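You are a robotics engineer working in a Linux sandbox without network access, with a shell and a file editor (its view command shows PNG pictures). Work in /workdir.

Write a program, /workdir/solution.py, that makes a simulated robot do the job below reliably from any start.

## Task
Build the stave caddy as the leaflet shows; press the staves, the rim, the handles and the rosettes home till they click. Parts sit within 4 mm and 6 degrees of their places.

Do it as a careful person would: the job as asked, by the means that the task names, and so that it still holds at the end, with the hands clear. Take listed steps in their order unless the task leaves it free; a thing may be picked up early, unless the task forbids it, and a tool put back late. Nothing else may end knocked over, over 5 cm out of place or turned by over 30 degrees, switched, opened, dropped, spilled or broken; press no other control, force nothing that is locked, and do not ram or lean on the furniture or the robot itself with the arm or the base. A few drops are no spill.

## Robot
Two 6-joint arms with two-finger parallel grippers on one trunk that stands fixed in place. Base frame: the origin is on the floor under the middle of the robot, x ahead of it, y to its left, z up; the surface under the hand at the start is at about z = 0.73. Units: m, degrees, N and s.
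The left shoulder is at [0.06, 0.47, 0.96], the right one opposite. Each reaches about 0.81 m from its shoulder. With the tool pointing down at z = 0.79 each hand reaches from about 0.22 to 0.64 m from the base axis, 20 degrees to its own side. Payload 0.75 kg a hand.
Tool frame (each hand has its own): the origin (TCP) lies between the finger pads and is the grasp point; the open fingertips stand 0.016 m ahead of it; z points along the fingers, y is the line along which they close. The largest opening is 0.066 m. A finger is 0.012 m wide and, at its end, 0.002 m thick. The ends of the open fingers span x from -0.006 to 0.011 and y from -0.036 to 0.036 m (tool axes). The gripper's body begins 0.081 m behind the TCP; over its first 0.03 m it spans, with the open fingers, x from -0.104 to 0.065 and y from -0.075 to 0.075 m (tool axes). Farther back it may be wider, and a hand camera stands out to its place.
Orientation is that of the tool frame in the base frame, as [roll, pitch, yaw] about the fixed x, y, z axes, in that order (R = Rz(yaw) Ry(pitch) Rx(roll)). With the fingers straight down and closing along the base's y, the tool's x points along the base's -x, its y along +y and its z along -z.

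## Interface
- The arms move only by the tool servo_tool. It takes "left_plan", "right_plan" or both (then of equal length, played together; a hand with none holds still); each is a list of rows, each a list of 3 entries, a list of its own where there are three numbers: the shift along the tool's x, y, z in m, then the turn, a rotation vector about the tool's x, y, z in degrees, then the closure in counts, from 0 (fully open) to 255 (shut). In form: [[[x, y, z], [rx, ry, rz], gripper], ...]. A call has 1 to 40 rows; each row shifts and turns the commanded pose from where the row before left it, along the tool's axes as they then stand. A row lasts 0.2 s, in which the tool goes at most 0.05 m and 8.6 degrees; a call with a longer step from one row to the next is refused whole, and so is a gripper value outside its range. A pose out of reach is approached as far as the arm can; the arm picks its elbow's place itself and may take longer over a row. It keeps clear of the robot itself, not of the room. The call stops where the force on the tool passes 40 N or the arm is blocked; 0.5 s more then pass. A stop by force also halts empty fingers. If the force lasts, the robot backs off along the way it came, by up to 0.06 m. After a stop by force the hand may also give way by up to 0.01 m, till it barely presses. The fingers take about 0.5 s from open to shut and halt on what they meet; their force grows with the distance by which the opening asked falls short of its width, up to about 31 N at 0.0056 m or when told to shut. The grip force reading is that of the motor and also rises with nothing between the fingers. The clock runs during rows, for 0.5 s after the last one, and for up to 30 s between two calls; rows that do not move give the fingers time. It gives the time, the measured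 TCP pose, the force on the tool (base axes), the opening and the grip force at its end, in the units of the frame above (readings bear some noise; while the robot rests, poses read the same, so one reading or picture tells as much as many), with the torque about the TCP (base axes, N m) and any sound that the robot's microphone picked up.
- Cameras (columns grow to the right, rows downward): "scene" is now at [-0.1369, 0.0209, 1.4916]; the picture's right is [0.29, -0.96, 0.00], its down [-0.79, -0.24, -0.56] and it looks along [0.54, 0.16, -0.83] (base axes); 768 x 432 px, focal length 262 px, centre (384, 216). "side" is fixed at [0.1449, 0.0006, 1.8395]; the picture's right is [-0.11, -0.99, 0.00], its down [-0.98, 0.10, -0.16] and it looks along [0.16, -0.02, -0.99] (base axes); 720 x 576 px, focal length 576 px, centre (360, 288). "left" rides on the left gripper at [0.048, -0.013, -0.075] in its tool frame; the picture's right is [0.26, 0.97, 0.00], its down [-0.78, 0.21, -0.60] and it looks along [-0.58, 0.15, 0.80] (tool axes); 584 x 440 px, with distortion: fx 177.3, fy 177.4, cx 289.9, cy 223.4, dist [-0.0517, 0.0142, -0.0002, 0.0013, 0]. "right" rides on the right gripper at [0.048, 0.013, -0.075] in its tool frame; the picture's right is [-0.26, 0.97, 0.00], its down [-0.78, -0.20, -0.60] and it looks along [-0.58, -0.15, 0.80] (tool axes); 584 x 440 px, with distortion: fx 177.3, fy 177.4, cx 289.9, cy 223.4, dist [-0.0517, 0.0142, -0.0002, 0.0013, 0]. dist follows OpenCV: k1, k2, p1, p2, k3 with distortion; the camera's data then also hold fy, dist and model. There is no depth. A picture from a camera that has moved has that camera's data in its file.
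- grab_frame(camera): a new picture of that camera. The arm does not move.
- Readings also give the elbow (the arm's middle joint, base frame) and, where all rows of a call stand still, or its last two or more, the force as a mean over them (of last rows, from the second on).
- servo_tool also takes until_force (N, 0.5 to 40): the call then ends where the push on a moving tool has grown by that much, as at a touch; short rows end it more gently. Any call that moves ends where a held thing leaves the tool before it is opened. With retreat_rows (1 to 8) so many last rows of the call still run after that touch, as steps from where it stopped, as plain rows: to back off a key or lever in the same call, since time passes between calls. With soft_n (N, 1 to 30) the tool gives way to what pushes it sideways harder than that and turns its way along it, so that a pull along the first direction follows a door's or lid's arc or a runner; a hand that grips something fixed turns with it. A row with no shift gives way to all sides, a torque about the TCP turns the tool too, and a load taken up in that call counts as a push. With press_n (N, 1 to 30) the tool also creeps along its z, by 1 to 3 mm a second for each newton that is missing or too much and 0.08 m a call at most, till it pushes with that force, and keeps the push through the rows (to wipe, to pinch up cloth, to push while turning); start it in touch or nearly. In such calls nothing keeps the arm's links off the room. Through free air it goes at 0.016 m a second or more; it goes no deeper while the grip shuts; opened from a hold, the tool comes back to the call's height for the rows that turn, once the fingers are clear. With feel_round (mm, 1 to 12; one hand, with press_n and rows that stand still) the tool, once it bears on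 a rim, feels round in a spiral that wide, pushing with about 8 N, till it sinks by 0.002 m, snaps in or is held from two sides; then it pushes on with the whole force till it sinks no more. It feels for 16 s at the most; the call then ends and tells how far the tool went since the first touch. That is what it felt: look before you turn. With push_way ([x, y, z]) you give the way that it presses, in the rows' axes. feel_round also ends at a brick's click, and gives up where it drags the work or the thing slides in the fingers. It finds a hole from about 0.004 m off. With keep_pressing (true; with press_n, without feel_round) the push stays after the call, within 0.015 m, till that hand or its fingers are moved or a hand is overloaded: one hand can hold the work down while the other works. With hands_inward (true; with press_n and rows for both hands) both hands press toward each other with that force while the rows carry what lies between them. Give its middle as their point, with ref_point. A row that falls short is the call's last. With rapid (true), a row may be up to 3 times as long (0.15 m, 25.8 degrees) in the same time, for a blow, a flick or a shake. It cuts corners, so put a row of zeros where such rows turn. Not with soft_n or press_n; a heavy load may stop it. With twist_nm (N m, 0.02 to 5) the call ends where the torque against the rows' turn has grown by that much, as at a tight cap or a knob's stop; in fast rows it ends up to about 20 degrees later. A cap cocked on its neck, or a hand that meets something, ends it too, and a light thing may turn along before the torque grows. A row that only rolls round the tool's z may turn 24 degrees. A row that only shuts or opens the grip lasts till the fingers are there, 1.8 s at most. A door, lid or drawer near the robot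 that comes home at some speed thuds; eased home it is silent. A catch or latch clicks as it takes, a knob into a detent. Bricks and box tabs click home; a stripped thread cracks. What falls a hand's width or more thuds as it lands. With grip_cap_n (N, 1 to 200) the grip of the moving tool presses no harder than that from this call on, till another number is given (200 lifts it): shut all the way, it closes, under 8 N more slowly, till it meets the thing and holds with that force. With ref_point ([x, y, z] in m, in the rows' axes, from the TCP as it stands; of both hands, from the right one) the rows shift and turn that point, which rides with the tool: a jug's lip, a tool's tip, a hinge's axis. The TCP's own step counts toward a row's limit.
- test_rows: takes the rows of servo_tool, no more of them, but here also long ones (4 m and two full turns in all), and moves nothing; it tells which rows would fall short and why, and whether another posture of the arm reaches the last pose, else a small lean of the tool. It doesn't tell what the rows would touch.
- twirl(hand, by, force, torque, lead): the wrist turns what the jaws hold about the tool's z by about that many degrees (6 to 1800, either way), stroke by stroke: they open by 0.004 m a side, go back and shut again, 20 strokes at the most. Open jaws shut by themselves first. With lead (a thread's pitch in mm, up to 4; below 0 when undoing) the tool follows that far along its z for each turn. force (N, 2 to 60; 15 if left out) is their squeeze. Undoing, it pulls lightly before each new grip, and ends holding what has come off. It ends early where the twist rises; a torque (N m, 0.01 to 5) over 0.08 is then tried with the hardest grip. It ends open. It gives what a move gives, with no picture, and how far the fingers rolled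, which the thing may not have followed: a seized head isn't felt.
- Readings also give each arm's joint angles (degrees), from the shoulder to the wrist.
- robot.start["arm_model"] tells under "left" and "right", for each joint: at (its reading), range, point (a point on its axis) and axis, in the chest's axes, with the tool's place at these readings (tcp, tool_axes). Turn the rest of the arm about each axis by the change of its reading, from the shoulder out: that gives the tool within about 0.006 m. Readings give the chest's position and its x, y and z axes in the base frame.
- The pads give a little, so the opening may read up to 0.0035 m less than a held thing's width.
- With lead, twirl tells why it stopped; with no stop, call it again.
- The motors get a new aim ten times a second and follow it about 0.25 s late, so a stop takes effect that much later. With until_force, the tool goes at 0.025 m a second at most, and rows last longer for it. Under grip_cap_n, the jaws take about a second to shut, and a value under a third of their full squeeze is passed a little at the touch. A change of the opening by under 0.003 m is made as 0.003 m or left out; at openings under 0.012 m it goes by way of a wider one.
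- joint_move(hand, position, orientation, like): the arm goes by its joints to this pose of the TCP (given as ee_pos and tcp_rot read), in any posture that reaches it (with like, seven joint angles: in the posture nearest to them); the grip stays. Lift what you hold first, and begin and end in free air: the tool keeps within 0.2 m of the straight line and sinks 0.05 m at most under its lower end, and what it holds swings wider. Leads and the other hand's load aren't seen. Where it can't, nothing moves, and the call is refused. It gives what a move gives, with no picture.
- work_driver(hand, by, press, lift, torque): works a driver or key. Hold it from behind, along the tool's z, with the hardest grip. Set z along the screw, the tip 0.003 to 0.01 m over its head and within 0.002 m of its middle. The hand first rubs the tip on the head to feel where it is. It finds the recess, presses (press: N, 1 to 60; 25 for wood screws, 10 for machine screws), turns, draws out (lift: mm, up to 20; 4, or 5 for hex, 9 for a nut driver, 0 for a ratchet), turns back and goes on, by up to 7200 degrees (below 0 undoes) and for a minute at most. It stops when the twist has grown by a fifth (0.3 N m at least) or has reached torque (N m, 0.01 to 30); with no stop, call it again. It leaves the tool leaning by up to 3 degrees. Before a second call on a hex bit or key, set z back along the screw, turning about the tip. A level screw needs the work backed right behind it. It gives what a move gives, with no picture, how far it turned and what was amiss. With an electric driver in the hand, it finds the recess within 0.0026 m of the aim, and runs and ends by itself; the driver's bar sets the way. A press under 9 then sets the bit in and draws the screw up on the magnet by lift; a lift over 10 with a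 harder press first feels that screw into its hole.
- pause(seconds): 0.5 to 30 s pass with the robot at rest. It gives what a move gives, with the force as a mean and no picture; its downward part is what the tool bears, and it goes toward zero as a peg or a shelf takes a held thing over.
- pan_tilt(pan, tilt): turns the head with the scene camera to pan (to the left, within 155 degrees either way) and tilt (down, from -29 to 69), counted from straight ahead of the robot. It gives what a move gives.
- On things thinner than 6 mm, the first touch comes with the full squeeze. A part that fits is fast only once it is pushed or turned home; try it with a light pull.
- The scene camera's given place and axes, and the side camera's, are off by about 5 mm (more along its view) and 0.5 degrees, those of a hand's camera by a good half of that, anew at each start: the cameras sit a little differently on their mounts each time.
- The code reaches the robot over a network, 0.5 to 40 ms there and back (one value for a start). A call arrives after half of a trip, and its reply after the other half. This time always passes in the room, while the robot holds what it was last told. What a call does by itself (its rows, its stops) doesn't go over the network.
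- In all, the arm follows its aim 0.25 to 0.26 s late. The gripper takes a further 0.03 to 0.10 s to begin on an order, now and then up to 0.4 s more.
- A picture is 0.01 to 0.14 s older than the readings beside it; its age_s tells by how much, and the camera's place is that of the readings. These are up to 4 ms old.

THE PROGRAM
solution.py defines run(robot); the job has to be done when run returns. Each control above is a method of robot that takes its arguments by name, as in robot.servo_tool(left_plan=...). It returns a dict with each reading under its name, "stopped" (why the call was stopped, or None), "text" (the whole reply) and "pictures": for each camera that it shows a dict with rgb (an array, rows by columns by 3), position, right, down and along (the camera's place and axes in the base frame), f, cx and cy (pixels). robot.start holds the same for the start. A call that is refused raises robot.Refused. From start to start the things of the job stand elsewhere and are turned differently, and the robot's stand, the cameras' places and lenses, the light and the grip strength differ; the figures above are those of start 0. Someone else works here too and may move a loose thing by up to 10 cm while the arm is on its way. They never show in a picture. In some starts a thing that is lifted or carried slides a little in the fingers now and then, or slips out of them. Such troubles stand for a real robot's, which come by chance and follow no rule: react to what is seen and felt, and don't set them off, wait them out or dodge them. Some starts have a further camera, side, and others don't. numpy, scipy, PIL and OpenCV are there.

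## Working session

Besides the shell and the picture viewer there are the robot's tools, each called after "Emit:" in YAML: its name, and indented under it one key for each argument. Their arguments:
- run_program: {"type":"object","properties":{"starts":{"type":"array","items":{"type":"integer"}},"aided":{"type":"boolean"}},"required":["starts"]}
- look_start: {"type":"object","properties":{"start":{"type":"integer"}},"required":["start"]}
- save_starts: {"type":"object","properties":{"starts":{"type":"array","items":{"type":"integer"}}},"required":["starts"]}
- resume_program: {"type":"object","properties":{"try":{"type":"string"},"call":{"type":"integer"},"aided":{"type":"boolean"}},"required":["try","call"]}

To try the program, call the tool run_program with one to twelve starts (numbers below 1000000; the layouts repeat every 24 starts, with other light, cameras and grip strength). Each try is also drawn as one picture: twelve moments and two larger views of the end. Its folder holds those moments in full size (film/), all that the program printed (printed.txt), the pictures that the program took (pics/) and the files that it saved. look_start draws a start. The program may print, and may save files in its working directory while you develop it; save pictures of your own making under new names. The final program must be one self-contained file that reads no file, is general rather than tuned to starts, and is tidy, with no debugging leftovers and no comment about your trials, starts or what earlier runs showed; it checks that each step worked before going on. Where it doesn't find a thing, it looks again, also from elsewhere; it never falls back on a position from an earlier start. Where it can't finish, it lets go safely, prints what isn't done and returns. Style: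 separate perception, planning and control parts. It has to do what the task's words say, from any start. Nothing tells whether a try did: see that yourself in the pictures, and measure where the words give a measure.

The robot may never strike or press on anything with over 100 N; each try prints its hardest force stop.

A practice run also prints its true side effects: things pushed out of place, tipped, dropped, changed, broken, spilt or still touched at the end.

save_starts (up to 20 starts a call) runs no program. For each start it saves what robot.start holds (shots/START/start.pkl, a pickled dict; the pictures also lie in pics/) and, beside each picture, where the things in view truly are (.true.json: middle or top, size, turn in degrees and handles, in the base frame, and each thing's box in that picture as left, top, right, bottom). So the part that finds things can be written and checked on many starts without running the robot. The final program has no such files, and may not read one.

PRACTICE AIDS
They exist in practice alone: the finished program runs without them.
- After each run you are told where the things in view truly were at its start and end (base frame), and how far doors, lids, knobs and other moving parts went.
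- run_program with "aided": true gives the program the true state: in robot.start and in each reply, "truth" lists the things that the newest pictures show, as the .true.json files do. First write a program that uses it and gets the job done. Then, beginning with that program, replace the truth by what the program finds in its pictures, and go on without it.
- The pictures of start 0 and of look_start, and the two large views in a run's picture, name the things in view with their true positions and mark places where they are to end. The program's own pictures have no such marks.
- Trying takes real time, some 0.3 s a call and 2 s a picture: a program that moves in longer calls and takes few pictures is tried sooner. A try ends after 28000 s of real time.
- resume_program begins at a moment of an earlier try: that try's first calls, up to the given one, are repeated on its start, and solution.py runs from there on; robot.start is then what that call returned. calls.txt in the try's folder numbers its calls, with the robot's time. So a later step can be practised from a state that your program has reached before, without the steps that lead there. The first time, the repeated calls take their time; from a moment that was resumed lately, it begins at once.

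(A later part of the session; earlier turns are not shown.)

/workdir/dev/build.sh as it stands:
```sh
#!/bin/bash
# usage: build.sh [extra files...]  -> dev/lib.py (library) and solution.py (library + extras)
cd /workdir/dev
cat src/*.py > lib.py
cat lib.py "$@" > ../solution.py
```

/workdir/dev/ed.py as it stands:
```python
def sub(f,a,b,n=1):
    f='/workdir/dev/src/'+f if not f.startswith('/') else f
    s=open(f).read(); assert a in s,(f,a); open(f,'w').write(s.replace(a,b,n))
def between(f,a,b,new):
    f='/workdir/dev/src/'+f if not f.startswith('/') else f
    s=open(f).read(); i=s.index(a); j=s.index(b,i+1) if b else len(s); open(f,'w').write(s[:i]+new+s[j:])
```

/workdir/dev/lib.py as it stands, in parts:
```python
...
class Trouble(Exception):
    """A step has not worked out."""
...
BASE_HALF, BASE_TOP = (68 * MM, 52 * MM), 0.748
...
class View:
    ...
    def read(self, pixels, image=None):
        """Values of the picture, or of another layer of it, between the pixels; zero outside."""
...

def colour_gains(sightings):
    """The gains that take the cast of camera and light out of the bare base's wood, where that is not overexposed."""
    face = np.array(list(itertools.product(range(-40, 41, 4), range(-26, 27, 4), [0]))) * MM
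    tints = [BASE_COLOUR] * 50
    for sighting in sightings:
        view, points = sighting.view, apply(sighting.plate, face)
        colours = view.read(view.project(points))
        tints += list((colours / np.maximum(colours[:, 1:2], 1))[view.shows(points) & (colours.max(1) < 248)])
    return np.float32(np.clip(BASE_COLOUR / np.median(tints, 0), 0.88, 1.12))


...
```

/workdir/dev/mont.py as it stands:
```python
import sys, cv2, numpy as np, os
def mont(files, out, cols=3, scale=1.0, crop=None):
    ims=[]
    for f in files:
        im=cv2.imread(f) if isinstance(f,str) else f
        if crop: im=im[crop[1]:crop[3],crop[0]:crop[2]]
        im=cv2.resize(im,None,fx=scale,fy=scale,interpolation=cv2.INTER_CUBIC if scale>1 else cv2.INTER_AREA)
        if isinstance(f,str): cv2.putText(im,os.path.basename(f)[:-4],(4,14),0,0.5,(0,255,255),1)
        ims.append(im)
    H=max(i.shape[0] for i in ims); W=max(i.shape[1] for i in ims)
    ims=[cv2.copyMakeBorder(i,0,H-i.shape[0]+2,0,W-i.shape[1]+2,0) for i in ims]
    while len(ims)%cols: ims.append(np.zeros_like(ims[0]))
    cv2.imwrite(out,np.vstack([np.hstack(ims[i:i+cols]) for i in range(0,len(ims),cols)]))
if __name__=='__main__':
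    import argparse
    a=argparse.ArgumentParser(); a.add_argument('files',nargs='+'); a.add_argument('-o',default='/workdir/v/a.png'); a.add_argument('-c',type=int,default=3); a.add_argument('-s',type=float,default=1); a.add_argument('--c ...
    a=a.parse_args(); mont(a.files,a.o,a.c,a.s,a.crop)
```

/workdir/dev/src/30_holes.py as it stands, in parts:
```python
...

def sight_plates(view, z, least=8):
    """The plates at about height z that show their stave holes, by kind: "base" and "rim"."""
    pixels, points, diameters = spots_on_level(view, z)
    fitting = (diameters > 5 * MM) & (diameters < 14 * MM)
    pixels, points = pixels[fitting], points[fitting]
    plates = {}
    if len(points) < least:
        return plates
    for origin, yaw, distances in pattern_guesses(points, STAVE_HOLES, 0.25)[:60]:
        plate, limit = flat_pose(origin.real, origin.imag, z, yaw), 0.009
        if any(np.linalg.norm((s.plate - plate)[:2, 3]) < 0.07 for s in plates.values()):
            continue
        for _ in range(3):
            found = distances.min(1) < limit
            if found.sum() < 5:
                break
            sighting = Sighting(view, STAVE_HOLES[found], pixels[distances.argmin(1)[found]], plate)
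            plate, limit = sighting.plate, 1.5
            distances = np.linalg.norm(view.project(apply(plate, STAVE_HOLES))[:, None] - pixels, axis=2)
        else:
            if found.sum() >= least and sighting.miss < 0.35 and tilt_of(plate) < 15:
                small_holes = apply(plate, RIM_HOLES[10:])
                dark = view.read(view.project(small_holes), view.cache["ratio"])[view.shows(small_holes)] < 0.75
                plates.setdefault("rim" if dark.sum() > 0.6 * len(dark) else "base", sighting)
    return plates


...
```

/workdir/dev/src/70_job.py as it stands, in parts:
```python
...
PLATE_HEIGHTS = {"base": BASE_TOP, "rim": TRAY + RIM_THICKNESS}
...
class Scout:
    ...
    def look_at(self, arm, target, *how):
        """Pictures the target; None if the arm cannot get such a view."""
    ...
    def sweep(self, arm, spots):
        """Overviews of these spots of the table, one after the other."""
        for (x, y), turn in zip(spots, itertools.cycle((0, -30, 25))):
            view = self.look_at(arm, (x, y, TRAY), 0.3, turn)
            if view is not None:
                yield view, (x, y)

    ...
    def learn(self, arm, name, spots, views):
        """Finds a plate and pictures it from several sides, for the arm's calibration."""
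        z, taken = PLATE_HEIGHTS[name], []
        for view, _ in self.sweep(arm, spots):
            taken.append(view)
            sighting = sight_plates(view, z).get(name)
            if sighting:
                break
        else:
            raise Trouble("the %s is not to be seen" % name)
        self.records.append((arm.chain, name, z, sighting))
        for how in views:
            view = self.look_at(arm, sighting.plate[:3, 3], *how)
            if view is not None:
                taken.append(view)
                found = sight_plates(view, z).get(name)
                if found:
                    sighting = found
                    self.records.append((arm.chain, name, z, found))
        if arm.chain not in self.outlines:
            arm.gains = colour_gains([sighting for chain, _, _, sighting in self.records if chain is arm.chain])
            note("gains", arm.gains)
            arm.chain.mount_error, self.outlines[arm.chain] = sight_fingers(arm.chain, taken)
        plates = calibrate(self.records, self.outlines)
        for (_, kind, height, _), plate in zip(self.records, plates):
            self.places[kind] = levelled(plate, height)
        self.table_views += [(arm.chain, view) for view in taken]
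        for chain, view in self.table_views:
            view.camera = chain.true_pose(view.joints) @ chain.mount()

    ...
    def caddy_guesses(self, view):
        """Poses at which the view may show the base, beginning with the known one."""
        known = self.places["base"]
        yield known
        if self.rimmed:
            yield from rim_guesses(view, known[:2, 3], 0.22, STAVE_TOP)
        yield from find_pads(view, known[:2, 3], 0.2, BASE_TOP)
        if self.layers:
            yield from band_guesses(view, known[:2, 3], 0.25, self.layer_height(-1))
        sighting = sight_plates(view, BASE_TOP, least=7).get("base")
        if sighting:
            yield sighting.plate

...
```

```bash
cd /workdir/dev; cat src/82_top.py src/90_run.py; cat devlog.py e30.py e31.py multi.py
```

```text
    # The rim

    def fit_on_rim(self):
        self.persist(self.right, self.take_rim, self.put_rim, self.rim_sits)
        self.rimmed = True

    def take_rim(self, arm):
        rim = self.seek_rim()
        _, grip, rim, _ = best_transfer(arm.chain, rim_grips(), 0.04, (either_way(rim), self.tray_blocks(), 0.1),
                                        (either_way(self.rim_seat()), [], 0.05))
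        note("rim grip", rim[:3, 3] / MM, 180 - tilt_of(grip), grip[:3, 3] / MM)
        arm.travel(shifted(rim @ grip, 0.05 * UP), self.floor, 0.05)
        seen, backing = fit_rim(arm.look(), rim, (6, 6, 3, 1, 1, 3))
        note("rim again", (seen - rim)[:3, 3] / MM, tilt_of(seen), backing)
        if backing < 0.5:
            raise Trouble("the rim is no longer where it was")
        self.close_on(arm, self.reach_for(arm, seen, grip, 0.04, 0.014 * UP), RIM_BODY)
        self.lift_clear(arm)

    def put_rim(self, arm):
        hand = inverse(arm.load)
        aside = pose((-0.04 * hand[:3, 0] - 2.1 * hand[:3, 3]) * [1, 1, 0])
        seat = easiest(arm.chain, [seat @ hand for seat in either_way(self.rim_seat())], arm.width) @ arm.load
        view = self.hover(arm, [shifted(seat, 0.04 * UP) @ aside])
        load, backing = fit_load(view, arm.tool, arm.load, rim_outline)
        if backing < 0.5:
            self.put_back(arm)
            raise Trouble("the rim is not to be seen in the fingers")
        arm.load = load
        self.confirm_caddy(arm, arm.past_load(view))
        tool = turned_like(self.rim_seat(RIM_THICKNESS), seat) @ inverse(load)
        arm.move(shifted(tool, 0.025 * UP), shifted(tool, 0.005 * UP))
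        self.push_home(arm, tool, load[:3, 3], 4.5 * MM, 0.036)
        arm.rise(0.035)

    def rim_sits(self, arm):
        """Whether the rim is on the staves; if it has not clicked yet, both fingertips press it home."""
        for _ in range(3):
            arm.closure = 0
            view = self.look_at(arm, self.rim_seat()[:3, 3], 0.16) or arm.look()
            guesses = [self.rim_seat(), self.rim_seat(6 * MM)] + rim_guesses(view, self.rim_seat()[:2, 3], 0.2, STAVE_TOP)
            rim, backing = max((fit_rim(view, guess, (4, 4, 4, 2, 2, 2)) for guess in guesses), key=lambda fit: fit[1])
            note("rim on", (rim - self.rim_seat())[:3, 3] / MM, tilt_of(rim), backing, self.clicked)
            if backing < 0.6 or rim[2, 3] > STAVE_TOP + 9 * MM or tilt_of(rim) > 5:
                return False
            self.places["base"] = turned_like(levelled(rim, BASE_TOP), self.places["base"])
            if self.clicked:
                return True
            plans = [(grip_at(rim[:3, 3], rim[:3, :3] @ hand_down(yaw, lean), lowest_corner(lean)), lean)
                     for yaw in (0, 180) for lean in range(-24, 41, 8)]
            tool, lean = max(plans, key=lambda plan: ease(arm.chain, plan[0], OPEN, lift=0.03) - abs(plan[1]) / 100)
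            arm.travel(shifted(tool, 8 * MM * UP), self.floor, OPEN)
            arm.settle(shifted(tool, 6 * MM * UP), lowest_corner(lean), within=MM)
            arm.move(shifted(tool, -2 * MM * UP), stride=0.003, free=False)
            if not self.clicked:
                arm.press(tool, lowest_corner(lean), 31, STAVE_TOP - 6 * MM)
            arm.rise(0.03)
        return self.clicked or rim[2, 3] < STAVE_TOP + 2 * MM

    # The handles

    def fit_on_handles(self):
        for self.seat in sorted(HANDLE_SEATS, key=lambda seat: -(self.rim_seat() @ seat)[0, 3]):
            self.persist(self.right, self.take_handle, self.put_handle, self.handle_sits)
            self.handles.append(self.seat)
            self.on_rim.append(apply(self.seat, HANDLE_BODY))
            checkpoint(self, "handle")

    def take_handle(self, arm):
        """Takes a handle from its rack; fingers that shut off its middle would jerk the tray and tip the rosettes over."""
        handle = self.seek_handle()
        _, grip, handle, _ = best_transfer(arm.chain, handle_grips(), 0.03, (either_way(handle), [], 0.06),
                                           (either_way(self.rim_seat() @ self.seat), [], 0.06))
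        note("handle grip", 180 - tilt_of(grip))
        arm.travel(shifted(handle @ grip, 0.055 * UP), self.floor, 0.03)
        self.reach_for(arm, handle, grip, 0.03, 0.045 * UP)
        shift, backing = sight_handle_rack(arm.look(), self.places["rack"])
        note("handle rack", shift / MM, backing)
        if backing > 0.5:
            handle, self.places["rack"] = shifted(handle, shift), shifted(self.places["rack"], shift)
        arm.settle(handle @ grip, within=0.7 * MM, tries=6)
        miss = apply(inverse(handle @ grip), arm.at(TCP))
        note("centred", miss / MM)
        self.close_on(arm, grip @ pose(miss * [1, 0, 1]), [HANDLE_BODY])
        note("tray moved", sight_handle_rack(arm.look(), self.places["rack"])[0] / MM)
        arm.rise(0.01, stride=0.003)
        arm.rise(0.015)
        note("tray moved", sight_handle_rack(arm.look(), self.places["rack"])[0] / MM)

    def put_handle(self, arm):
        self.floor = TOP_HEIGHT
        view = self.hover(arm, either_way(self.rim_seat(0.06) @ self.seat))
        self.confirm_caddy(arm, arm.past_load(view))
        hovering = arm.tool @ arm.load
        arm.move(turned_like(self.rim_seat(0.06) @ self.seat, hovering) @ inverse(arm.load))
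        arm.move(turned_like(self.rim_seat(0.018) @ self.seat, hovering) @ inverse(arm.load))
        close = arm.look()
        self.spot_caddy(arm.past_load(close))
        arm.load = sight_held_handle([view, close], arm.tool, arm.load)
        tool = turned_like(self.rim_seat(HANDLE_PEG) @ self.seat, hovering) @ inverse(arm.load)
        self.push_home(arm, tool, arm.load[:3, 3], 4 * MM, 0.026)
        arm.rise(0.055)

    def handle_sits(self, arm):
        return self.sits_on_rim(arm, apply(self.seat, (HANDLE_TOP + 4 * MM) * UP))

    def sits_on_rim(self, arm, top):
        """Whether a part is home in the rim; if it has not clicked, the fingertips feel for its top and press it."""
        offered, self.offered, bore = self.offered, False, False
        for _ in range(3):
            if offered and not self.clicked:
                arm.closure = 0
                self.seek_caddy(arm)
                point = apply(self.rim_seat(), top)
                bore = self.tap_home(arm, point, point, self.caddy_blocks(), 9 * MM)
                note("tapped", self.clicked, bore)
        return offered and (self.clicked or bore)

    # The rosettes

    def fit_on_rosettes(self):
        for self.hole in ROSETTE_HOLES:
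            self.persist(self.right, self.take_rosette, self.put_rosette, self.rosette_sits)
            self.on_rim.append(ROSETTE_BODY + self.hole - ROSETTE_PIN * UP)
            checkpoint(self, "rosette")

    def rosette_place(self, above):
        """The pose of a rosette whose pin ends so far above the mouth of its hole."""
        return self.rim_seat(above) @ pose(self.hole)

    def take_rosette(self, arm):
        """Takes a rosette; one that has tipped over where it is hard to get at is laid down elsewhere instead."""
        rosette = self.seek_rosette()
        blocks = self.tray_blocks() + self.caddy_blocks() + [Block(pose(), (1, 1), min(rosette[2, 3], TRAY))]
        self.rosettes.insert(0, rosette)
        plan = best_transfer(arm.chain, rosette_grips(), 0.042, (level_ways(rosette), blocks, 0.06),
                             (any_way(self.rosette_place(-ROSETTE_PIN)), self.caddy_blocks(), 0.06))
        note("rosette grip", plan[0], 180 - tilt_of(plan[1]), 180 - tilt_of(plan[2] @ plan[1]))
        if plan[0] < 0 and tilt_of(rosette) > 10:
            places = handy_places(arm.chain, rosette, self.spare_spots(), rosette_grips(), 0.042, blocks)
            easy, grip, _, place = best_transfer(arm.chain, tipped_grips(), 0.042, ([rosette], blocks, 0.06), (places, blocks, 0.06))
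            note("rosette move", easy, 180 - tilt_of(rosette @ grip), place[:3, 3] / MM)
            if easy > plan[0] + 0.1:
                self.pick_rosette(arm, rosette, grip)
                self.set_down(arm, place @ inverse(arm.load))
                self.rosettes[0] = place
                raise Trouble("the rosette had no room for the hand")
        self.pick_rosette(arm, plan[2], plan[1])
        self.rosettes.pop(0)

    def pick_rosette(self, arm, rosette, grip):
        arm.travel(shifted(rosette @ grip, 0.035 * UP), self.floor, 0.05)
        face = apply(rosette, ROSETTE_FACE * UP)
        seen, likeness = fit_rosette([arm.look()], rosette)
        shift = apply(seen, ROSETTE_FACE * UP) - face
        note("rosette again", shift / MM, tilt_of(seen), likeness)
        if likeness < 0.25 or np.linalg.norm(shift) > 0.012 or abs(tilt_of(seen) - tilt_of(rosette)) > 10:
            raise Trouble("the rosette is no longer where it was")
        self.close_on(arm, self.reach_for(arm, shifted(rosette, shift), grip, 0.042, 0.014 * UP), [ROSETTE_BODY])
        if arm.width < 0.016:
            arm.grip(0.042)
            raise Trouble("the rosette has tipped in the fingers")
        arm.rise(0.03)

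    def put_rosette(self, arm):
        tools = [place @ inverse(arm.load) for place in any_way(self.rosette_place(-ROSETTE_PIN))]
        rotation = easiest(arm.chain, tools, 0.04, self.caddy_blocks())[:3, :3]

        def held_at(above):
            return grip_at(self.rosette_place(above)[:3, 3], rotation, arm.load[:3, 3])

        arm.travel(held_at(0.05), self.crossing(arm))
        self.confirm_caddy(arm, arm.past_load(arm.look()))
        arm.move(held_at(0.05), held_at(0.006))
        view = arm.look()
        self.spot_caddy(arm.past_load(view))
        load, backing = sight_held_rosette(view, arm.tool, arm.load)
        if backing < 0.45:
            self.put_back(arm)
            raise Trouble("the rosette is not to be seen in the fingers")
        arm.load = load
        self.sound_pin(arm, shifted(held_at(0), self.rim_seat()[:3, :3] @ (np.sign(self.hole) * (-8, 7, 0) * MM)))
        self.push_home(arm, held_at(0), arm.load[:3, 3], 3 * MM, 0.04)
        arm.rise(0.03)

    def sound_pin(self, arm, tool):
        """Sets the pin on the rim beside its hole; where it bears tells how far the rosette is along the camera's line of sight."""
        pin = arm.load[:3, 3]
        arm.move(shifted(tool, 7 * MM * UP))
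        arm.settle(shifted(tool, 6 * MM * UP), pin, within=1.5 * MM, tries=2)
        arm.move(shifted(tool, -4 * MM * UP), stride=0.003, free=False)
        arm.bear(tool, pin, 4)
        lower = np.clip(arm.at(pin)[2] - apply(tool, pin)[2] + 0.3 * MM, -5 * MM, 5 * MM)
        sight = unit(apply(arm.tool @ arm.load, ROSETTE_FACE * UP) - (arm.tool @ arm.chain.mount())[:3, 3])
        shift = sight * lower * -sight[2] / (sight[2] ** 2 + 0.12)
        note("sounded", (arm.at(pin) - apply(tool, pin)) / MM, arm.force, shift / MM)
        arm.relax()
        note("again", (sight_held_rosette(arm.look(), arm.tool, arm.load)[0] - arm.load)[:3, 3] / MM)
        arm.load = shifted(arm.load, np.array([*shift[:2], -lower]) @ arm.tool[:3, :3])
        arm.rise(0.008, stride=0.004)

    def rosette_sits(self, arm):
        return self.sits_on_rim(arm, self.hole + (HEART_TOP - ROSETTE_PIN + 3 * MM) * UP)

    def withdraw(self):
        """Sets down what is still held and takes both hands clear."""
        for arm, step in itertools.product((self.left, self.right), (self.back_off, self.put_back, self.park)):
            if step != self.put_back or arm.holds:
                with contextlib.suppress(Trouble, arm.robot.Refused):
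                    step(arm)


def run(robot):
    job = Job(robot)
    steps = [("finding the kit", job.get_ready), ("bringing the base within reach", job.centre_base), ("the pad", job.lay_pad),
             ("the staves", job.set_staves), ("the bands", job.slip_on_bands), ("the rim", job.fit_on_rim),
             ("the handles", job.fit_on_handles), ("the rosettes", job.fit_on_rosettes)]
    for done, (name, step) in enumerate(steps):
        try:
            step()
        except (Trouble, robot.Refused) as trouble:
            print("Stopped, as %s. Not done: %s." % (trouble, ", ".join(name for name, _ in steps[done:])))
            break
    else:
        print("The caddy is built.")
    job.withdraw()

# ---------------- development harness (not part of the final program) ----------------
import pickle, time, os, traceback
np.set_printoptions(suppress=True, linewidth=200, precision=2)
LOG = open("log.txt", "w")
REC = dict(calls=[], views=[], notes=[])
def log(*a):
    print("[%d]" % Spy.n, *a, file=LOG); LOG.flush()
class Spy:
    n = 0
    truth = {}
    def __init__(self, robot):
        self.r = robot; self.start = robot.start; self.Refused = robot.Refused
        Spy.truth = robot.start.get("truth"); Spy.last_truth = Spy.truth
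    def __getattr__(self, name):
        def call(**kw):
            r = getattr(self.r, name)(**kw); Spy.n += 1
            if r.get("truth") and name == "grab_frame": Spy.last_truth = r["truth"]
            REC["calls"].append((Spy.n, name, {k: v for k, v in kw.items() if not k.endswith("_plan")}, {k: v for k, v in r.items() if k not in ("pictures",)}))
            extra = [l for l in r.get("text", "").split("\n") if l and not l.startswith(("left_", "right_", "time_s", "chest", "head pan", "right joints", "left joints", "stops so far")) and l.strip()]
            if name != "grab_frame" and extra: log("   >>", " | ".join(extra)[:300])
            return r
        return call
_look, _send = Arm.look, Arm.send
def look(self, *a, **k):
    v = _look(self, *a, **k); v.n = Spy.n; v.truth = Spy.last_truth
    REC["views"].append(dict(n=Spy.n, hand=self.name, joints=v.joints, width=v.width, camera=v.camera, offsets=self.chain.offsets.copy(), mount=self.chain.mount_error.copy(), truth=Spy.last_truth))
    return v
def send(self, aims, *a, **k):
    try: _send(self, aims, *a, **k)
    finally: REC["notes"].append(("send", Spy.n, self.name, np.array(aims), self.aim.copy(), self.joints.copy(), self.goal.copy(), self.trail.copy(), self.trails.copy(), None, self.force.copy(), self.width))
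Arm.look, Arm.send = look, send
def save_rec(): pickle.dump(REC, open("rec.pkl", "wb"))
def things(name, truth=None): return [t for t in (truth or Spy.last_truth or []) if name in t["name"]]

def checkpoint(job, tag):
    log("checkpoint", tag)
    if tag != "ready": job = copy.copy(job); job.table_views = []; job.records = []; job.outlines = {}
    class P(pickle.Pickler):
        def persistent_id(self, o): return "robot" if isinstance(o, Spy) else None
        def reducer_override(self, o):
            if isinstance(o, View): return (View.__new__, (View,), {k: ({} if k == "cache" else v.astype(np.uint8) if k in ("rgb", "free") else v) for k, v in o.__dict__.items()})
            return NotImplemented
    import sys, types
    m = sys.modules.setdefault(__name__, types.ModuleType(__name__)); m.__dict__.update({k: v for k, v in globals().items() if isinstance(v, type)})
    with open("ck_%d.pkl" % Spy.n, "wb") as f: P(f).dump(job)
def restore(robot, path):
    class U(pickle.Unpickler):
        def persistent_load(self, i): return robot
        def find_class(self, m, n): return globals()[n] if n in globals() and isinstance(globals()[n], type) and not m.startswith(("numpy", "scipy")) else super().find_class(m, n)
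    Spy.n = int(path.split("_")[-1][:-4])
    job = U(open(path, "rb")).load()
    for _, v in getattr(job, "table_views", []): v.rgb, v.free = v.rgb.astype(np.float32), v.free.astype(np.float32)
    fresh = Job(robot)
    for o, f in ((job, fresh), (job.left, fresh.left), (job.right, fresh.right)):
        for k, v in f.__dict__.items(): o.__dict__.setdefault(k, v)
    return job

def state(a, tag=""):
    T = a.tool; r = a.reply
    log(tag, "p", T[:3, 3] * 1000, "err", (T - a.target)[:3, 3] * 1000, "F", a.force, "w", round(a.width * 1000, 1), "side", a.side_push[:2])
def observe(arm, c, d=0.2, z=0.83):
    out = bearing(c - arm.chain.shoulder)
    for lean in range(70, 0, -3):
        T = pose(np.array([c[0], c[1], z]) - d * heading(out), hand_down(out, lean))
        if arm.chain.margin(T) > 0: break
    log("observer lean", lean)
    arm.move(shifted(T, [0, 0, 0.05]), T)
def guarded(f):
    def run(robot):
        robot = Spy(robot)
        try: f(robot)
        except SystemError: log('END')
        except Exception:
            log(traceback.format_exc()); print(traceback.format_exc()[-120:])
        finally: save_rec()
    return run
def note(*w): log(*[round(float(x), 3) if isinstance(x, (float, np.floating)) else np.array(x) if isinstance(x, list) else x for x in w])
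def _trouble(self, *a): Exception.__init__(self, *a); log("TROUBLE", *a)
Trouble.__init__ = _trouble
_sits = Job.band_sits
def band_sits(self, arm):
    r = _sits(self, arm)
    on = [t for t in things("band") if np.linalg.norm(t["centre"][:2] - self.places["base"][:2, 3]) < 0.04]
    if (on or Spy.truth) and things("base"):
        good = len(on) == self.layers + 1 and all(t["tilt"] < 4 and np.linalg.norm(np.subtract(t["centre"], things("base")[0]["centre"])[:2]) < 0.004 for t in on) and max(t["centre"][2] for t in on) < self.layer_height(1)
        log("TRUTH", r, good, [(t["centre"], t["yaw"], t["tilt"]) for t in on[-1:]] if not good else "")
        if not good and len(on) > self.layers: checkpoint(self, "hung")
    return r
Job.band_sits = band_sits
_ck = checkpoint
def checkpoint(job, tag):
    if tag != "low": _ck(job, tag)
_back = Job.back_off
def back_off(self, arm):
    _back(self, arm); checkpoint(self, "trouble")
Job.back_off = back_off
_lay = Job.lay_pad
def lay_pad(self): checkpoint(self, "centred"); _lay(self); checkpoint(self, "pad")
Job.lay_pad = lay_pad
_rim = Job.fit_on_rim
def fit_on_rim(self): _rim(self); checkpoint(self, "rim")
Job.fit_on_rim = fit_on_rim
def lying(): return [(t["centre"], t["yaw"], t["tilt"]) for t in things("stave") if t["centre"][2] < 0.78 or t["tilt"] > 5]
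_seek = Job.seek_stave
def seek_stave(self):
    checkpoint(self, "seek")
    try: return _seek(self)
    finally:
        b = things("base"); log("TRUTH lying", lying(), "offset", b and self.places["base"][:2, 3] - b[0]["centre"][:2])
Job.seek_stave = seek_stave
run = guarded(run)

DROP = [None]
_rows_to = Arm.rows_to
def rows_to(self, aim, eased):
    rows = _rows_to(self, aim, eased)
    if DROP[0] is not None and self.closure == 255:
        for row in rows:
            DROP[0] -= 1
            if DROP[0] < 0: row[2] = 190
        if DROP[0] < 0:
            log("DROPPING at", self.command[:3, 3]); DROP[0] = None; self.closure = 190
    return rows
Arm.rows_to = rows_to
_set = Job.set_staves
def set_staves(self):
    rng = np.random.default_rng(int(abs(self.places["rack"][0, 3]) * 1e7)); done = set(); _put = Job.put_stave
    slots = [rng.integers(0, 3), rng.integers(3, 7), rng.integers(7, 10)]
    def put_stave(self, arm):
        if self.slot in slots and self.slot not in done:
            done.add(self.slot); DROP[0] = int(rng.integers(2, 20)); log("INJECT", self.slot, DROP[0])
        try: _put(self, arm)
        finally: DROP[0] = None
    Job.put_stave = put_stave
    _set(self); log("STAVES DONE"); raise Trouble("test over")
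Job.set_staves = set_staves

def pick_case(robot):
    best = None
    for run_, n, what in CASES:
        path = '/workdir/runs/%s/ck_%d.pkl' % (run_, n)
        job = restore(robot, path)
        r = max((job.left.reply, job.right.reply), key=lambda r: r["time_s"])
        d = sum(np.linalg.norm(np.subtract(r[k], robot.start[k])) for k in ("left_ee_pos", "right_ee_pos")) * 1000 + abs(r["time_s"] - robot.start["time_s"]) / 20
        if best is None or d < best[0]: best = (d, path, what)
    log("case", *best)
    return restore(robot, best[1]), best[2]
@guarded
def run(robot):
    job, what = pick_case(robot)
    exec(what, globals(), dict(job=job, robot=robot))
```

```bash
cd /workdir/dev; cp -r src src_087; cat > /tmp/e.py <<'EOF'
from ed import *
sub('30_holes.py','def sight_plates(view, z, least=8):','def sight_plates(view, z, least=7):')
sub('70_job.py','sight_plates(view, BASE_TOP, least=7)','sight_plates(view, BASE_TOP)')
between('70_job.py','        z, taken = PLATE_HEIGHTS[name], []','        if arm.chain not in self.outlines:','''        z, taken, sightings = PLATE_HEIGHTS[name], [], []

        def study(view):
            found = sight_plates(view, z).get(name)
            taken.append(view)
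            sightings.extend([found] if found else [])
            return found

        for overview, _ in self.sweep(arm, spots):
            glimpse = study(overview) or sight_plates(overview, z, least=5).get(name)
            for how in views if glimpse else []:
                view = self.look_at(arm, glimpse.plate[:3, 3], *how)
                glimpse = view and study(view) or glimpse
            if len(sightings) > len(views) / 2:
                break
        if not sightings:
            raise Trouble("the %s is not to be seen" % name)
        self.records += [(arm.chain, name, z, sighting) for sighting in sightings]
''')
sub('70_job.py','colour_gains([sighting for chain, _, _, sighting in self.records if chain is arm.chain])','colour_gains(sightings)')
EOF
./py /tmp/e.py; cat off.py; cat mv.py; grep -n "TROUBLE\|checkpoint\|rim" ../runs/087_start263/log.txt | sed -n 1,200p | tail -30
```

```text
from lib import *
import pickle,json,glob,os,time
np.set_printoptions(suppress=True,linewidth=220,precision=2)
def rundir(r): return r if os.path.isdir(r) else sorted(glob.glob(f'/workdir/runs/{r}*'))[0]
import functools
@functools.lru_cache(64)
def rec(r):
    R=pickle.load(open(rundir(r)+'/rec.pkl','rb'))
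    for h in ('left','right'):
        fs=sorted((f for f in glob.glob(f'{rundir(r)}/pics/*_{h}.png') if not os.path.basename(f).startswith('000')),key=lambda f:int(os.path.basename(f).split('_')[0]))
        vs=[d for d in R['views'] if d['hand']==h]
        for d,f in zip(vs[::-1],fs[::-1]): d['file']=f
    return R
LENS=dict(f=177.3,fy=177.4,cx=289.9,cy=223.4,dist=[-0.0517,0.0142,-0.0002,0.0013,0])
import geo
_p=geo.start(0)['pictures']['right']; LENS={k:_p[k] for k in LENS}
def chain_of(d):
    ch=Chain(d['hand']); ch.offsets=d['offsets']; ch.mount_error=d['mount']; return ch
def load(r,d,ch=None):
    rgb=cv2.imread(d['file'])[...,::-1]
    ch=ch or chain_of(d)
    v=View(dict(LENS,rgb=rgb),ch.true_pose(d['joints'])@ch.mount(),d['joints'],d['width']); mask_fingers(v,ch.mount()); (d["width"]>0.06 and mask_platform(v)); v.n=d['n']; v.truth=d.get('truth'); v.chain=ch; v.hand=d['hand']
    return v
def getview(r,n,ch=None): return load(r,[d for d in rec(r)['views'] if d['n']==n][0],ch)
def bgr(v): return np.ascontiguousarray(np.clip(v.rgb if hasattr(v,'rgb') else v,0,255).astype(np.uint8)[...,::-1])
def draw(v,pts=(),scale=2,colour=(0,255,0),im=None,r=1):
    if im is None: im=cv2.resize(bgr(v),None,fx=scale,fy=scale,interpolation=cv2.INTER_CUBIC)
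    for u in v.project(np.asarray(pts).reshape(-1,3)) if len(pts) else []:
        if np.abs(u).max()<2000: cv2.circle(im,tuple(int(round(c*16)) for c in (u+0.5)*scale-0.5),r*16,colour,-1,cv2.LINE_AA,4)
    return im
def ortho(v,frame,hx,hy,res=0.25e-3):
    xs=np.arange(-hx,hx,res)+res/2; ys=np.arange(-hy,hy,res)+res/2
    P=np.stack(np.broadcast_arrays(xs[None,:],-ys[:,None],0.),-1)
    u=v.project(apply(frame,P)).astype(np.float32)
    return cv2.remap(bgr(v),u,None,cv2.INTER_CUBIC)
from mont import mont
def things(name,truth): return [t for t in truth or [] if name in t['name']]
import lib as _lib
class _U(pickle.Unpickler):
    def persistent_load(self,i): return None
    def find_class(self,m,n): return getattr(_lib,n) if hasattr(_lib,n) and isinstance(getattr(_lib,n),type) and not m.startswith(('numpy','scipy')) else super().find_class(m,n)
def ck(r,n): return _U(open(rundir(r)+'/ck_%d.pkl'%n,'rb')).load()
from off import *
import sys
r=sys.argv[1]; ns=eval(sys.argv[2]); s=sys.argv[3] if len(sys.argv)>3 else '0.7'
V=[d for d in rec(r)['views'] if d['n'] in ns]
print([d['n'] for d in V])
os.system('python mont.py '+' '.join(d['file'] for d in V)+' -s '+s)
270:[654] TROUBLE the rim is not to be seen
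271:[657] checkpoint trouble
272:[659] rim on [ 7.53 -0.68  6.27] 0.226 0.222 False
273:[727] TROUBLE the rim is not to be seen
274:[730] checkpoint trouble
275:[732] rim on [ 8.44  0.06 -0.24] 3.524 0.245 False
276:[800] TROUBLE the rim is not to be seen
277:[803] checkpoint trouble
278:[805] rim on [ 7.98 -1.49  0.08] 1.715 0.249 False
279:[873] TROUBLE the rim is not to be seen
280:[876] checkpoint trouble
281:[878] rim on [ 7.89 -1.14  6.19] 1.44 0.192 False
282:[946] TROUBLE the rim is not to be seen
283:[949] checkpoint trouble
284:[951] rim on [7.99 1.13 6.12] 2.236 0.227 False
285:[1019] TROUBLE the rim is not to be seen
286:[1022] checkpoint trouble
287:[1024] rim on [7.48 0.25 1.29] 1.932 0.233 False
288:[1092] TROUBLE the rim is not to be seen
289:[1095] checkpoint trouble
290:[1097] rim on [7.7  0.11 0.68] 1.61 0.249 False
291:[1165] TROUBLE the rim is not to be seen
292:[1168] checkpoint trouble
293:[1170] rim on [ 7.86 -0.83  6.  ] 1.32 0.246 False
295:[1240] TROUBLE the rim is not to be seen
296:[1243] checkpoint trouble
297:[1245] rim on [-0.37  1.87 -1.96] 1.732 0.216 False
298:[1245] TROUBLE it does not come to sit right
299:[1248] checkpoint trouble
300:[1251] checkpoint trouble
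```

```bash
cd /workdir/dev; cat src/44_bands.py | sed -n 1,166p; cat src/43_pad.py
```

```text
def ring_line(half_x, half_y, radius, step):
    """Points and tangents along a rectangle with rounded corners."""
    points, tangents = [], []
    for angle, (out, along) in zip((0, 90, 180, 270), itertools.cycle([(half_x, half_y), (half_y, half_x)])):
        straight = np.linspace(radius - along, along - radius, int(2 * along / step))
        points += [out * heading(angle) + s * heading(angle + 90) for s in straight]
        points.append((out - radius) * heading(angle) + (along - radius) * heading(angle + 90) + radius * heading(angle + 45))
        tangents += [heading(angle + 90)] * len(straight) + [heading(angle + 135)]
    return np.array(points), np.array(tangents)


BAND_LINE = ring_line(*BAND_HALF, BAND_CORNER, 3.5 * MM)


def band_wall(places, eye):
    """Middle points and tangents of a band's wall, and the offsets to its outline as seen from the eye."""
    axes, origins = np.swapaxes(places[..., :3, :3], -1, -2), places[..., None, :3, 3]
    centres, tangents, up = (BAND_LINE[0] + BAND_HEIGHT / 2 * UP) @ axes + origins, BAND_LINE[1] @ axes, axes[..., 2:, :]
    side = unit(np.cross(tangents, centres - eye))
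    return centres, tangents, 3 * MM * side + 5.2 * MM * np.sign((side * up).sum(-1, keepdims=True)) * up


def band_outline(place, eye):
    """Points and tangents of both outlines of a band's wall."""
    centres, tangents, offsets = band_wall(place, eye)
    return np.vstack([centres + offsets, centres - offsets]), np.vstack([tangents, tangents])


def band_relief(view, places):
    """How clearly the wall of a band at each of these poses stands out from both its sides (0 to 1)."""
    if "relief" not in view.cache:
        light = cv2.GaussianBlur(np.log(view.rgb + 25), (0, 0), 0.8)
        grey = light.mean(2, keepdims=True)
        view.cache["relief"] = np.dstack([0.6 * grey + 1.5 * (light - grey), 0.5 * roughness(view)]).astype(np.float32)
    centres, tangents, offsets = band_wall(places, view.eye)
    beyond = offsets + 3 * MM * unit(np.cross(tangents, np.cross(offsets, tangents)))
    pixels = view.project(np.array([centres + beyond, centres - beyond, centres + 0.55 * offsets, centres - 0.55 * offsets]))
    looks = view.read(pixels, view.cache["relief"])
    looks = ndimage.uniform_filter1d(looks, 3, axis=-2, mode="wrap")
    contrast = np.linalg.norm(looks[:2, None] - looks[2:], axis=-1).min((0, 1))
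    shown = (view.read(pixels, view.free) > 0.99).all(0)
    return (shown * contrast / (contrast + 0.15)).sum(-1) / np.maximum(shown.sum(-1), 0.5 * shown.shape[-1])


def roughness(view):
    """How busy the picture is about each pixel, from 0 to 1."""
    if "rough" not in view.cache:
        light = cv2.GaussianBlur(np.log(view.rgb + 25), (0, 0), 0.8)
        slope = np.hypot(cv2.Sobel(light, cv2.CV_32F, 1, 0), cv2.Sobel(light, cv2.CV_32F, 0, 1)).mean(2) / 8
        view.cache["rough"] = cv2.GaussianBlur(slope / (slope + 0.04), (0, 0), 1.0)
    return view.cache["rough"]


def band_guesses(view, middle, half, z):
    """Poses of rings that are as large as a band and rougher than what is about them."""
    chart = Chart(middle, half, z + 0.6 * BAND_HEIGHT, 2 * MM)
    shown = view.shows(chart.points)
    if not shown.any():
        return []
    layer = chart.of(view, roughness(view))
    layer = shown * (layer - np.median(layer[shown]))

    def paint(x, y):
        beyond = box_distance(x, y, *BAND_HALF, BAND_CORNER)
        wall, inside, outside = np.abs(beyond) < 4 * MM, np.abs(beyond + 20 * MM) < 6 * MM, np.abs(beyond - 16 * MM) < 4 * MM
        return wall / wall.sum() - 0.7 * inside / inside.sum() - 0.3 * outside / outside.sum()

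    found = chart.matches(layer, paint, 0.1, np.arange(0, 180, 4), 6, 0.06)
    return [flat_pose(x, y, z, yaw) for x, y, yaw, score in found if score > 0.16]


def fit_band(views, place):
    """The pose of a band that lies flat, from a guess, and how well its outline and relief bear it out."""
    def relief(trials):
        places = np.array([moved(place, trial) for trial in trials])
        return np.mean([band_relief(view, places) for view in views], 0)

    start, best = climb(relief, np.zeros(3), (4, 4, 2.5), 3)
    change, marks = fit_outline(views, lambda c, eye: band_outline(moved(place, start + c), eye), (2, 2, 1.5), reaches=(3, 2, 1.5))
    return moved(place, start + change), (support(marks) + best) / 2


def band_contrast(view, places):
    """How clearly the colour changes across the outline of a band at each of these poses (0 to 1)."""
    if "hue" not in view.cache:
        light = cv2.GaussianBlur(np.log(view.rgb + 25), (0, 0), 1.0)
        view.cache["hue"] = 4 * light - 3.7 * light.mean(2, keepdims=True)
    centres, tangents, offsets = band_wall(places, view.eye)
    across = 1.5 * MM * unit(np.cross(tangents, np.cross(offsets, tangents)))
    pixels = view.project(centres + np.multiply.outer([1, -1], [offsets - across, offsets + across]))
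    hues, shown = view.read(pixels, view.cache["hue"]), (view.read(pixels, view.free) > 0.99).all(1)
    changes = ndimage.uniform_filter1d((hues[:, 0] - hues[:, 1]) * shown[..., None], 5, axis=-2, mode="wrap")
    contrast = np.linalg.norm(changes, axis=-1)
    return (contrast / (contrast + 0.15) * shown).sum((0, -1)) / np.maximum(shown.sum((0, -1)), 0.6 * shown.shape[-1])


def about_wall(roll):
    """The turn about the gripped wall, in a band's frame, that raises the opposite wall."""
    pivot = np.array([0, BAND_HALF[1], BAND_HEIGHT / 2])
    return pose(pivot, spin(0, -roll)) @ pose(-pivot)


def sight_held_band(views, tools, load):
    """The pose in the tool frame of a band that may have slid, swung or drooped in the fingers, and its contrast."""
    def slid(trial):
        return nudged(np.eye(4), (trial[0], 0, trial[1], 0, trial[2], 0)) @ load @ about_wall(-trial[3])

    def score(trials):
        loads = np.diag([1, 0.985, 1, 1]) @ np.array([slid(trial) for trial in trials])
        contrast = np.mean([band_contrast(view, tool @ loads) for view, tool in zip(views, tools)], 0)
        return contrast - 0.008 * (soften(trials / (5, 1.5, 2, 3), 1) ** 2).sum(1)

    trials = np.array(list(itertools.product(np.arange(-9.6, 9.7, 1.6), (-3, 0, 3, 6), range(-15, 16, 3), (0, 4, 8, 12))))
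    best, contrast = climb(score, trials[score(trials).argmax()], (1, 2, 2, 1.5))
    note("held band", best, contrast)
    return slid(best), contrast


def band_tint(view, places, colour):
    """The share of the visible top of a band, at each of these poses, that has this colour."""
    if colour not in view.cache:
        red, green, blue = np.moveaxis(cv2.GaussianBlur(view.rgb + 10, (0, 0), 1), -1, 0)
        brown = (red > 1.3 * blue) & (red * blue < 1.17 * green ** 2)
        colours = np.select([brown, red + blue - 2 * green > 21, green < 120], ["brown", "pink", "black"], "cream")
        view.cache[colour] = np.float32(colours == colour)
    pixels = view.project(band_wall(places, view.eye)[0] + 5.5 * MM * places[..., None, :3, 2])
    shown = view.read(pixels, view.free) > 0.99
    return (view.read(pixels, view.cache[colour]) * shown).sum(-1) / np.maximum(shown.sum(-1), 0.35 * shown.shape[-1])


def sight_placed_band(views, base, layer):
    """The pose of a band that has been let go over the staves, on its layer, caught by their tops or wedged between
    them; None if it is not there.
    """
    def poses(trials):
        middles = np.array([pose(trial[:3] * MM, spin(1, trial[4]) @ spin(0, trial[3])) for trial in trials])
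        return base @ middles @ pose(-BAND_HEIGHT / 2 * UP)

    def score(trials):
        return np.concatenate([np.mean([band_contrast(view, places) * band_tint(view, places, BANDS[layer]) for view in views], 0)
                               for places in np.array_split(poses(trials), len(trials) // 1000 + 1)])

    middle = (layer + 0.5) * BAND_HEIGHT / MM
    seated = np.array(list(itertools.product(range(-2, 3), range(-2, 3), middle + np.array([-2, 0, 2]), [0], [0])))
    caught = np.array(list(itertools.product(range(-9, 10, 3), range(-12, 13, 3), (88, 92, 96), range(-40, 41, 8),
                                             range(-21, 22, 7))), float)
    caught[:, 2] -= np.abs(np.sin(np.radians(caught[:, 3:]))) @ BAND_HALF[::-1] / MM
    caught = caught[caught[:, 2] > middle + 4]
    wedged = np.array(list(itertools.product(range(-4, 5, 2), (-21, -19, -17, 17, 19, 21), middle + np.array([0, 4]), (-5, 0, 5), [0])))
    scores = score(seated)
    askew = [climb(score, trials[score(trials).argmax()], (1.5, 1.5, 2, 3, 3), 4) for trials in (caught, wedged)]
    best, likeness = max((seated[scores.argmax()], scores.max() + 0.03), *askew, key=lambda fit: fit[1])
    note("band on", best, likeness, scores.max(), [a[1] for a in askew])
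    return poses([best])[0] if likeness > 0.45 else None


def find_bands(view, middle, half, z):
    """The poses of the bands that the view seems to show at height z, by colour."""
    found = {}
    for place, backing in sorted((fit_band([view], guess) for guess in band_guesses(view, middle, half, z)), key=lambda fit: -fit[1]):
        for colour in BANDS:
            if backing > 0.47 and band_tint(view, place, colour) > 0.6:
                found.setdefault(colour, place)
    return found


PAD_CORE = box_sides(*np.subtract(PAD_HALF, PAD_ROUNDING), 3 * MM, 9)


def blueness(view):
    """How far blue outweighs green; highlights, in which colours pale, are stretched."""
    if "blue" not in view.cache:
        level = np.log(view.rgb + 15) - 0.25 * np.log(275 - view.rgb)
        view.cache["blue"] = 140 * (level[..., 2] - level[..., 1])
    return view.cache["blue"]


def fit_pad(views, place, spread):
    """The pose of the pad's underside, from a guess, and how well its outline bears that out."""
    def outline(change, eye):
        pad = moved(place, change)
        points, normals = apply(pad, PAD_CORE[0]), PAD_CORE[1] @ pad[:3, :3].T
        far = ((eye - points) * normals).sum(1) < 0
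        points[:, 2] += np.where(far, PAD_THICKNESS - PAD_ROUNDING, PAD_ROUNDING)
        tangents = np.cross(UP, normals)
        return points + PAD_ROUNDING * unit(np.cross(tangents, eye - points)), tangents

    change, marks = fit_outline(views, outline, spread, layer=blueness, reaches=(6, 3, 2))
    return moved(place, change), support(marks)


def pad_guesses(view, middle, half, z):
    """Poses of patches that are purple and as large as the pad, the likeliest first."""
    chart = Chart(middle, half, z + 0.7 * PAD_THICKNESS, 2 * MM)
    shown = view.shows(chart.points)
    if not shown.any():
        return []
    layer = chart.of(view, blueness(view))
    layer = np.where(shown, np.clip(layer - np.median(layer[shown]), -15, 70), 8)

    def paint(x, y):
        beyond = box_distance(x, y, *PAD_HALF)
        inside, around = beyond < 0, (beyond > 4 * MM) & (beyond < 16 * MM)
        return inside / inside.sum() - around / around.sum()

    found = chart.matches(layer, paint, 0.07, np.arange(0, 180, 5), 3, 0.05)
    return [flat_pose(x, y, z, yaw) for x, y, yaw, score in found if score > 12]


def find_pads(view, middle, half, z, spread=(10, 10, 10)):
    """Poses at which the view seems to show the pad lying at height z, the likeliest first."""
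    fits = [max((fit_pad([view], guess @ pose((along * MM, 0, 0)), spread) for along in (0, -6, 6)), key=lambda fit: fit[1])
            for guess in pad_guesses(view, middle, half, z)]
    return [place for place, backing in sorted(fits, key=lambda fit: -fit[1]) if backing > 0.6]
```

```bash
cd /workdir/dev; ./build.sh; grep -n "^\[5[6-9][0-9]\]" ../runs/087_start263/log.txt | cut -c1-200; ls ../runs/087_start263/ck_5*; ./py mv.py 087_start263 "range(576,640)" 0.55
```

```text
254:[562] stage [-3.17 -2.02 -1.76]
255:[563] stage [-1.68 -0.07  0.77]
256:[564] stage [  0.46  -1.56 -11.72]
257:[568] caddy [-0.11 -0.37  0.02] 0.175 [0.91]
258:[568] band on [ 0. -2. 63.  0.  0.] 0.8 0.77 [0.7  0.37]
259:[568] TRUTH True True 
260:[568] checkpoint band
261:[571] rim grip [ 362.61 -290.21  749.44] 0.0 [ 0.  40.5  7.6]
262:[573] rim again [-0.    0.62  0.49] 0.216 0.995
263:[576] reached [-0.9  -1.01 -0.72]
264:[577] closed 0.022
265:[579]    >> stopped in row 13 (right hand): the held thing left the tool; the commanded pose is now the measured one
266:[579] TROUBLE the right arm was stopped: stopped in row 13 (right hand): the held thing left the tool; the commanded pose is now the measured one
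267:[582] checkpoint trouble
268:[582] RESYNC right [ 0.07 -0.07  0.12 -0.05  0.29  0.19  0.09 -0.13 -0.09 -0.12  0.07 -0.02]
269:[586] rim on [-3.08 -5.29  1.4 ] 1.478 0.212 False
../runs/087_start263/ck_500.pkl
../runs/087_start263/ck_536.pkl
../runs/087_start263/ck_568.pkl
../runs/087_start263/ck_582.pkl
[586, 588, 590, 592, 594, 596, 598, 600, 602, 604, 606, 608, 610, 612, 614, 616, 618, 620, 622, 624, 626, 628, 630, 632, 634, 636, 638]
```

View /workdir/v/a.png

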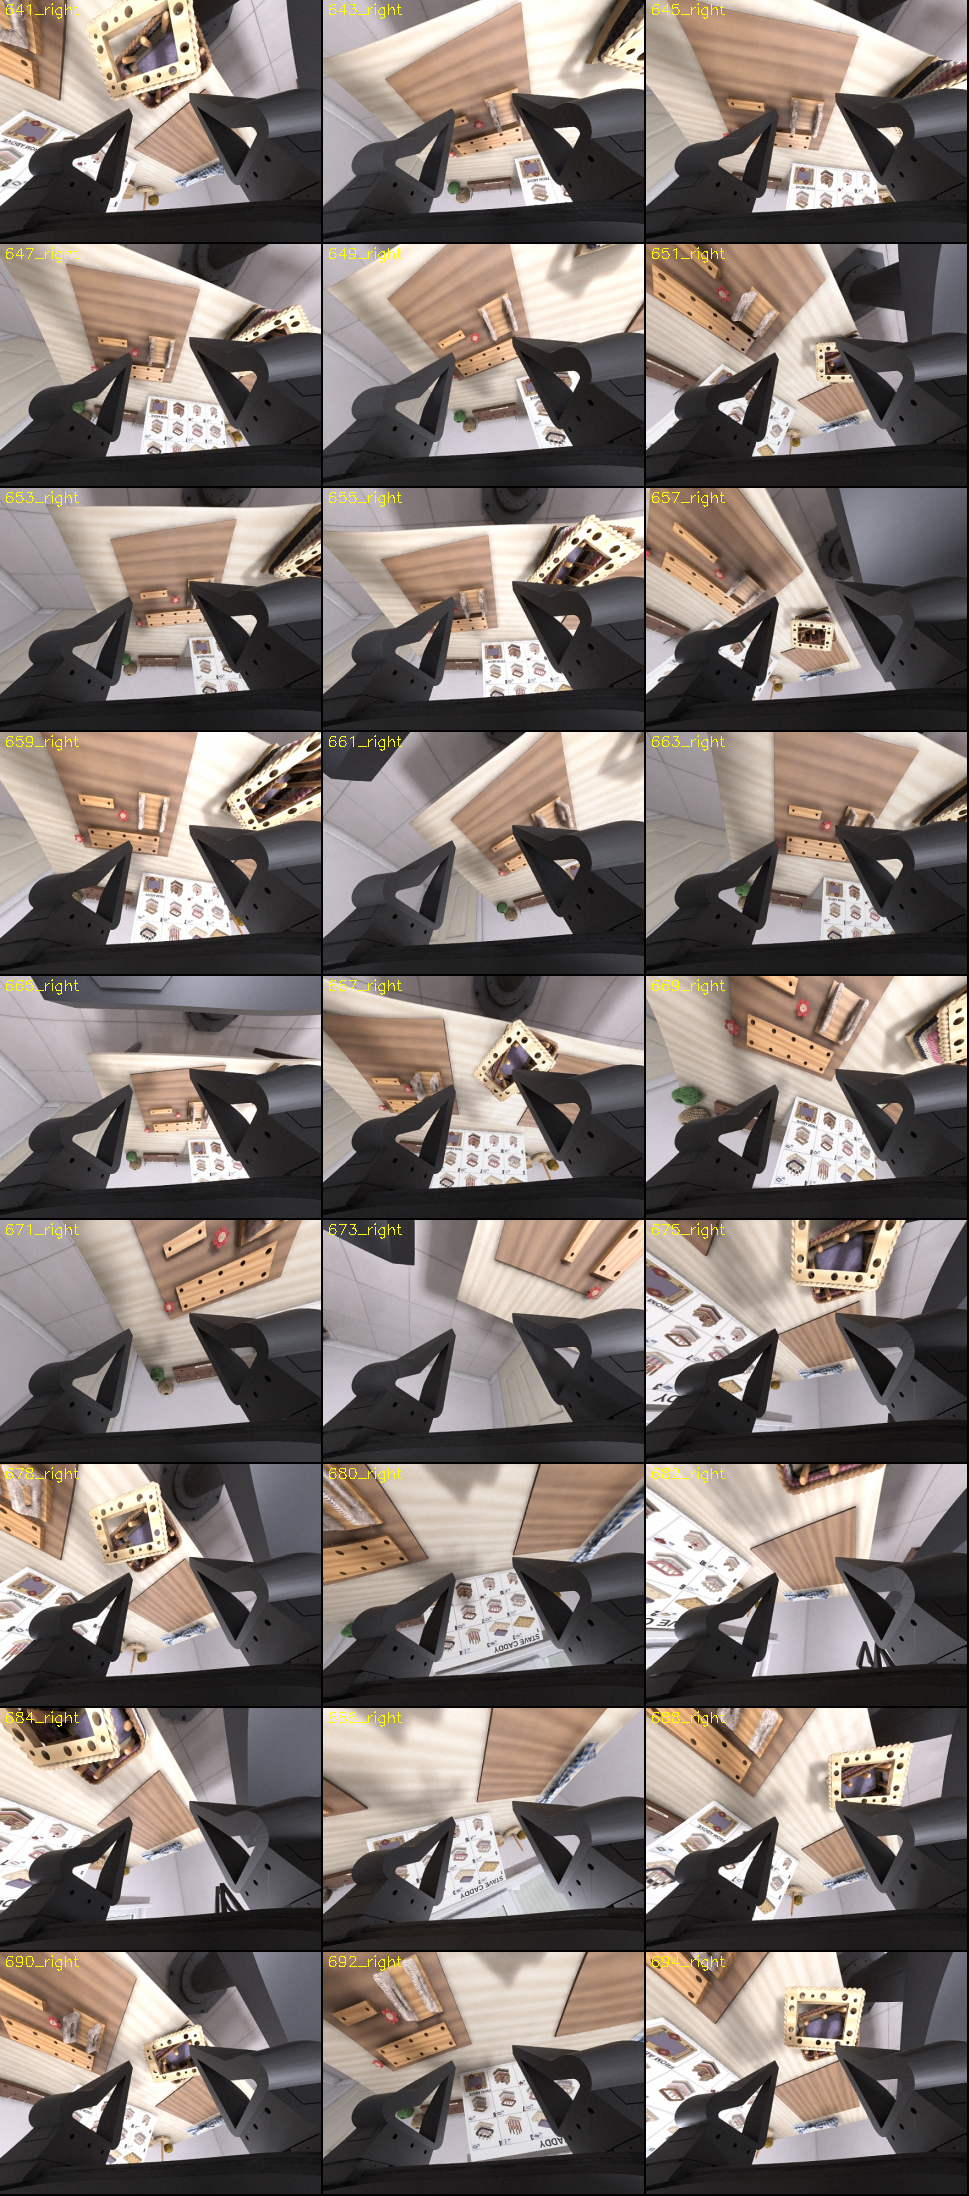

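```bash
cd /workdir/runs; python - <<'EOF'
import glob,re,collections
tot=0; C=collections.Counter()
for f in sorted(glob.glob('0[5-8]*/log.txt')):
    L=open(f).read().split('\n')
    if not any('gains' in l or 'fingers' in l for l in L[:6]): continue
    if any('INJECT' in l for l in L): continue
    tot+=1; ph='pad'; ev=[]; picks=collections.Counter()
    for l in L:
        for k,p in (('pad grip','pad'),('] stave ','stave'),('band grip','band'),('rim grip','rim'),('handle grip','handle'),('rosette grip','rosette')):
            if k in l: ph=p; C['n_'+p]+=1
        if '>>' in l and 'left the tool' in l: ev.append(ph+l.split(']')[0]+']'); C[ph]+=1
    if ev: print(f[:-8],ev)
print(tot,C)
EOF
```

```text
075_start105 ['stave[283]']
075_start107 ['band[481]']
075_start97 ['band[566]', 'band[661]', 'band[793]']
079_start121 ['stave[422]']
079_start124 ['band[495]', 'band[529]']
079_start130 ['rosette[703]']
079_start131 ['band[573]']
087_start145 ['band[562]', 'band[584]']
087_start207 ['stave[158]', 'stave[243]', 'stave[298]']
087_start263 ['rim[579]']
087_start299 ['band[531]']
36 Counter({'n_stave': 364, 'n_band': 205, 'n_rosette': 91, 'n_handle': 64, 'n_pad': 50, 'n_rim': 33, 'band': 10, 'stave': 5, 'rosette': 1, 'rim': 1})
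```

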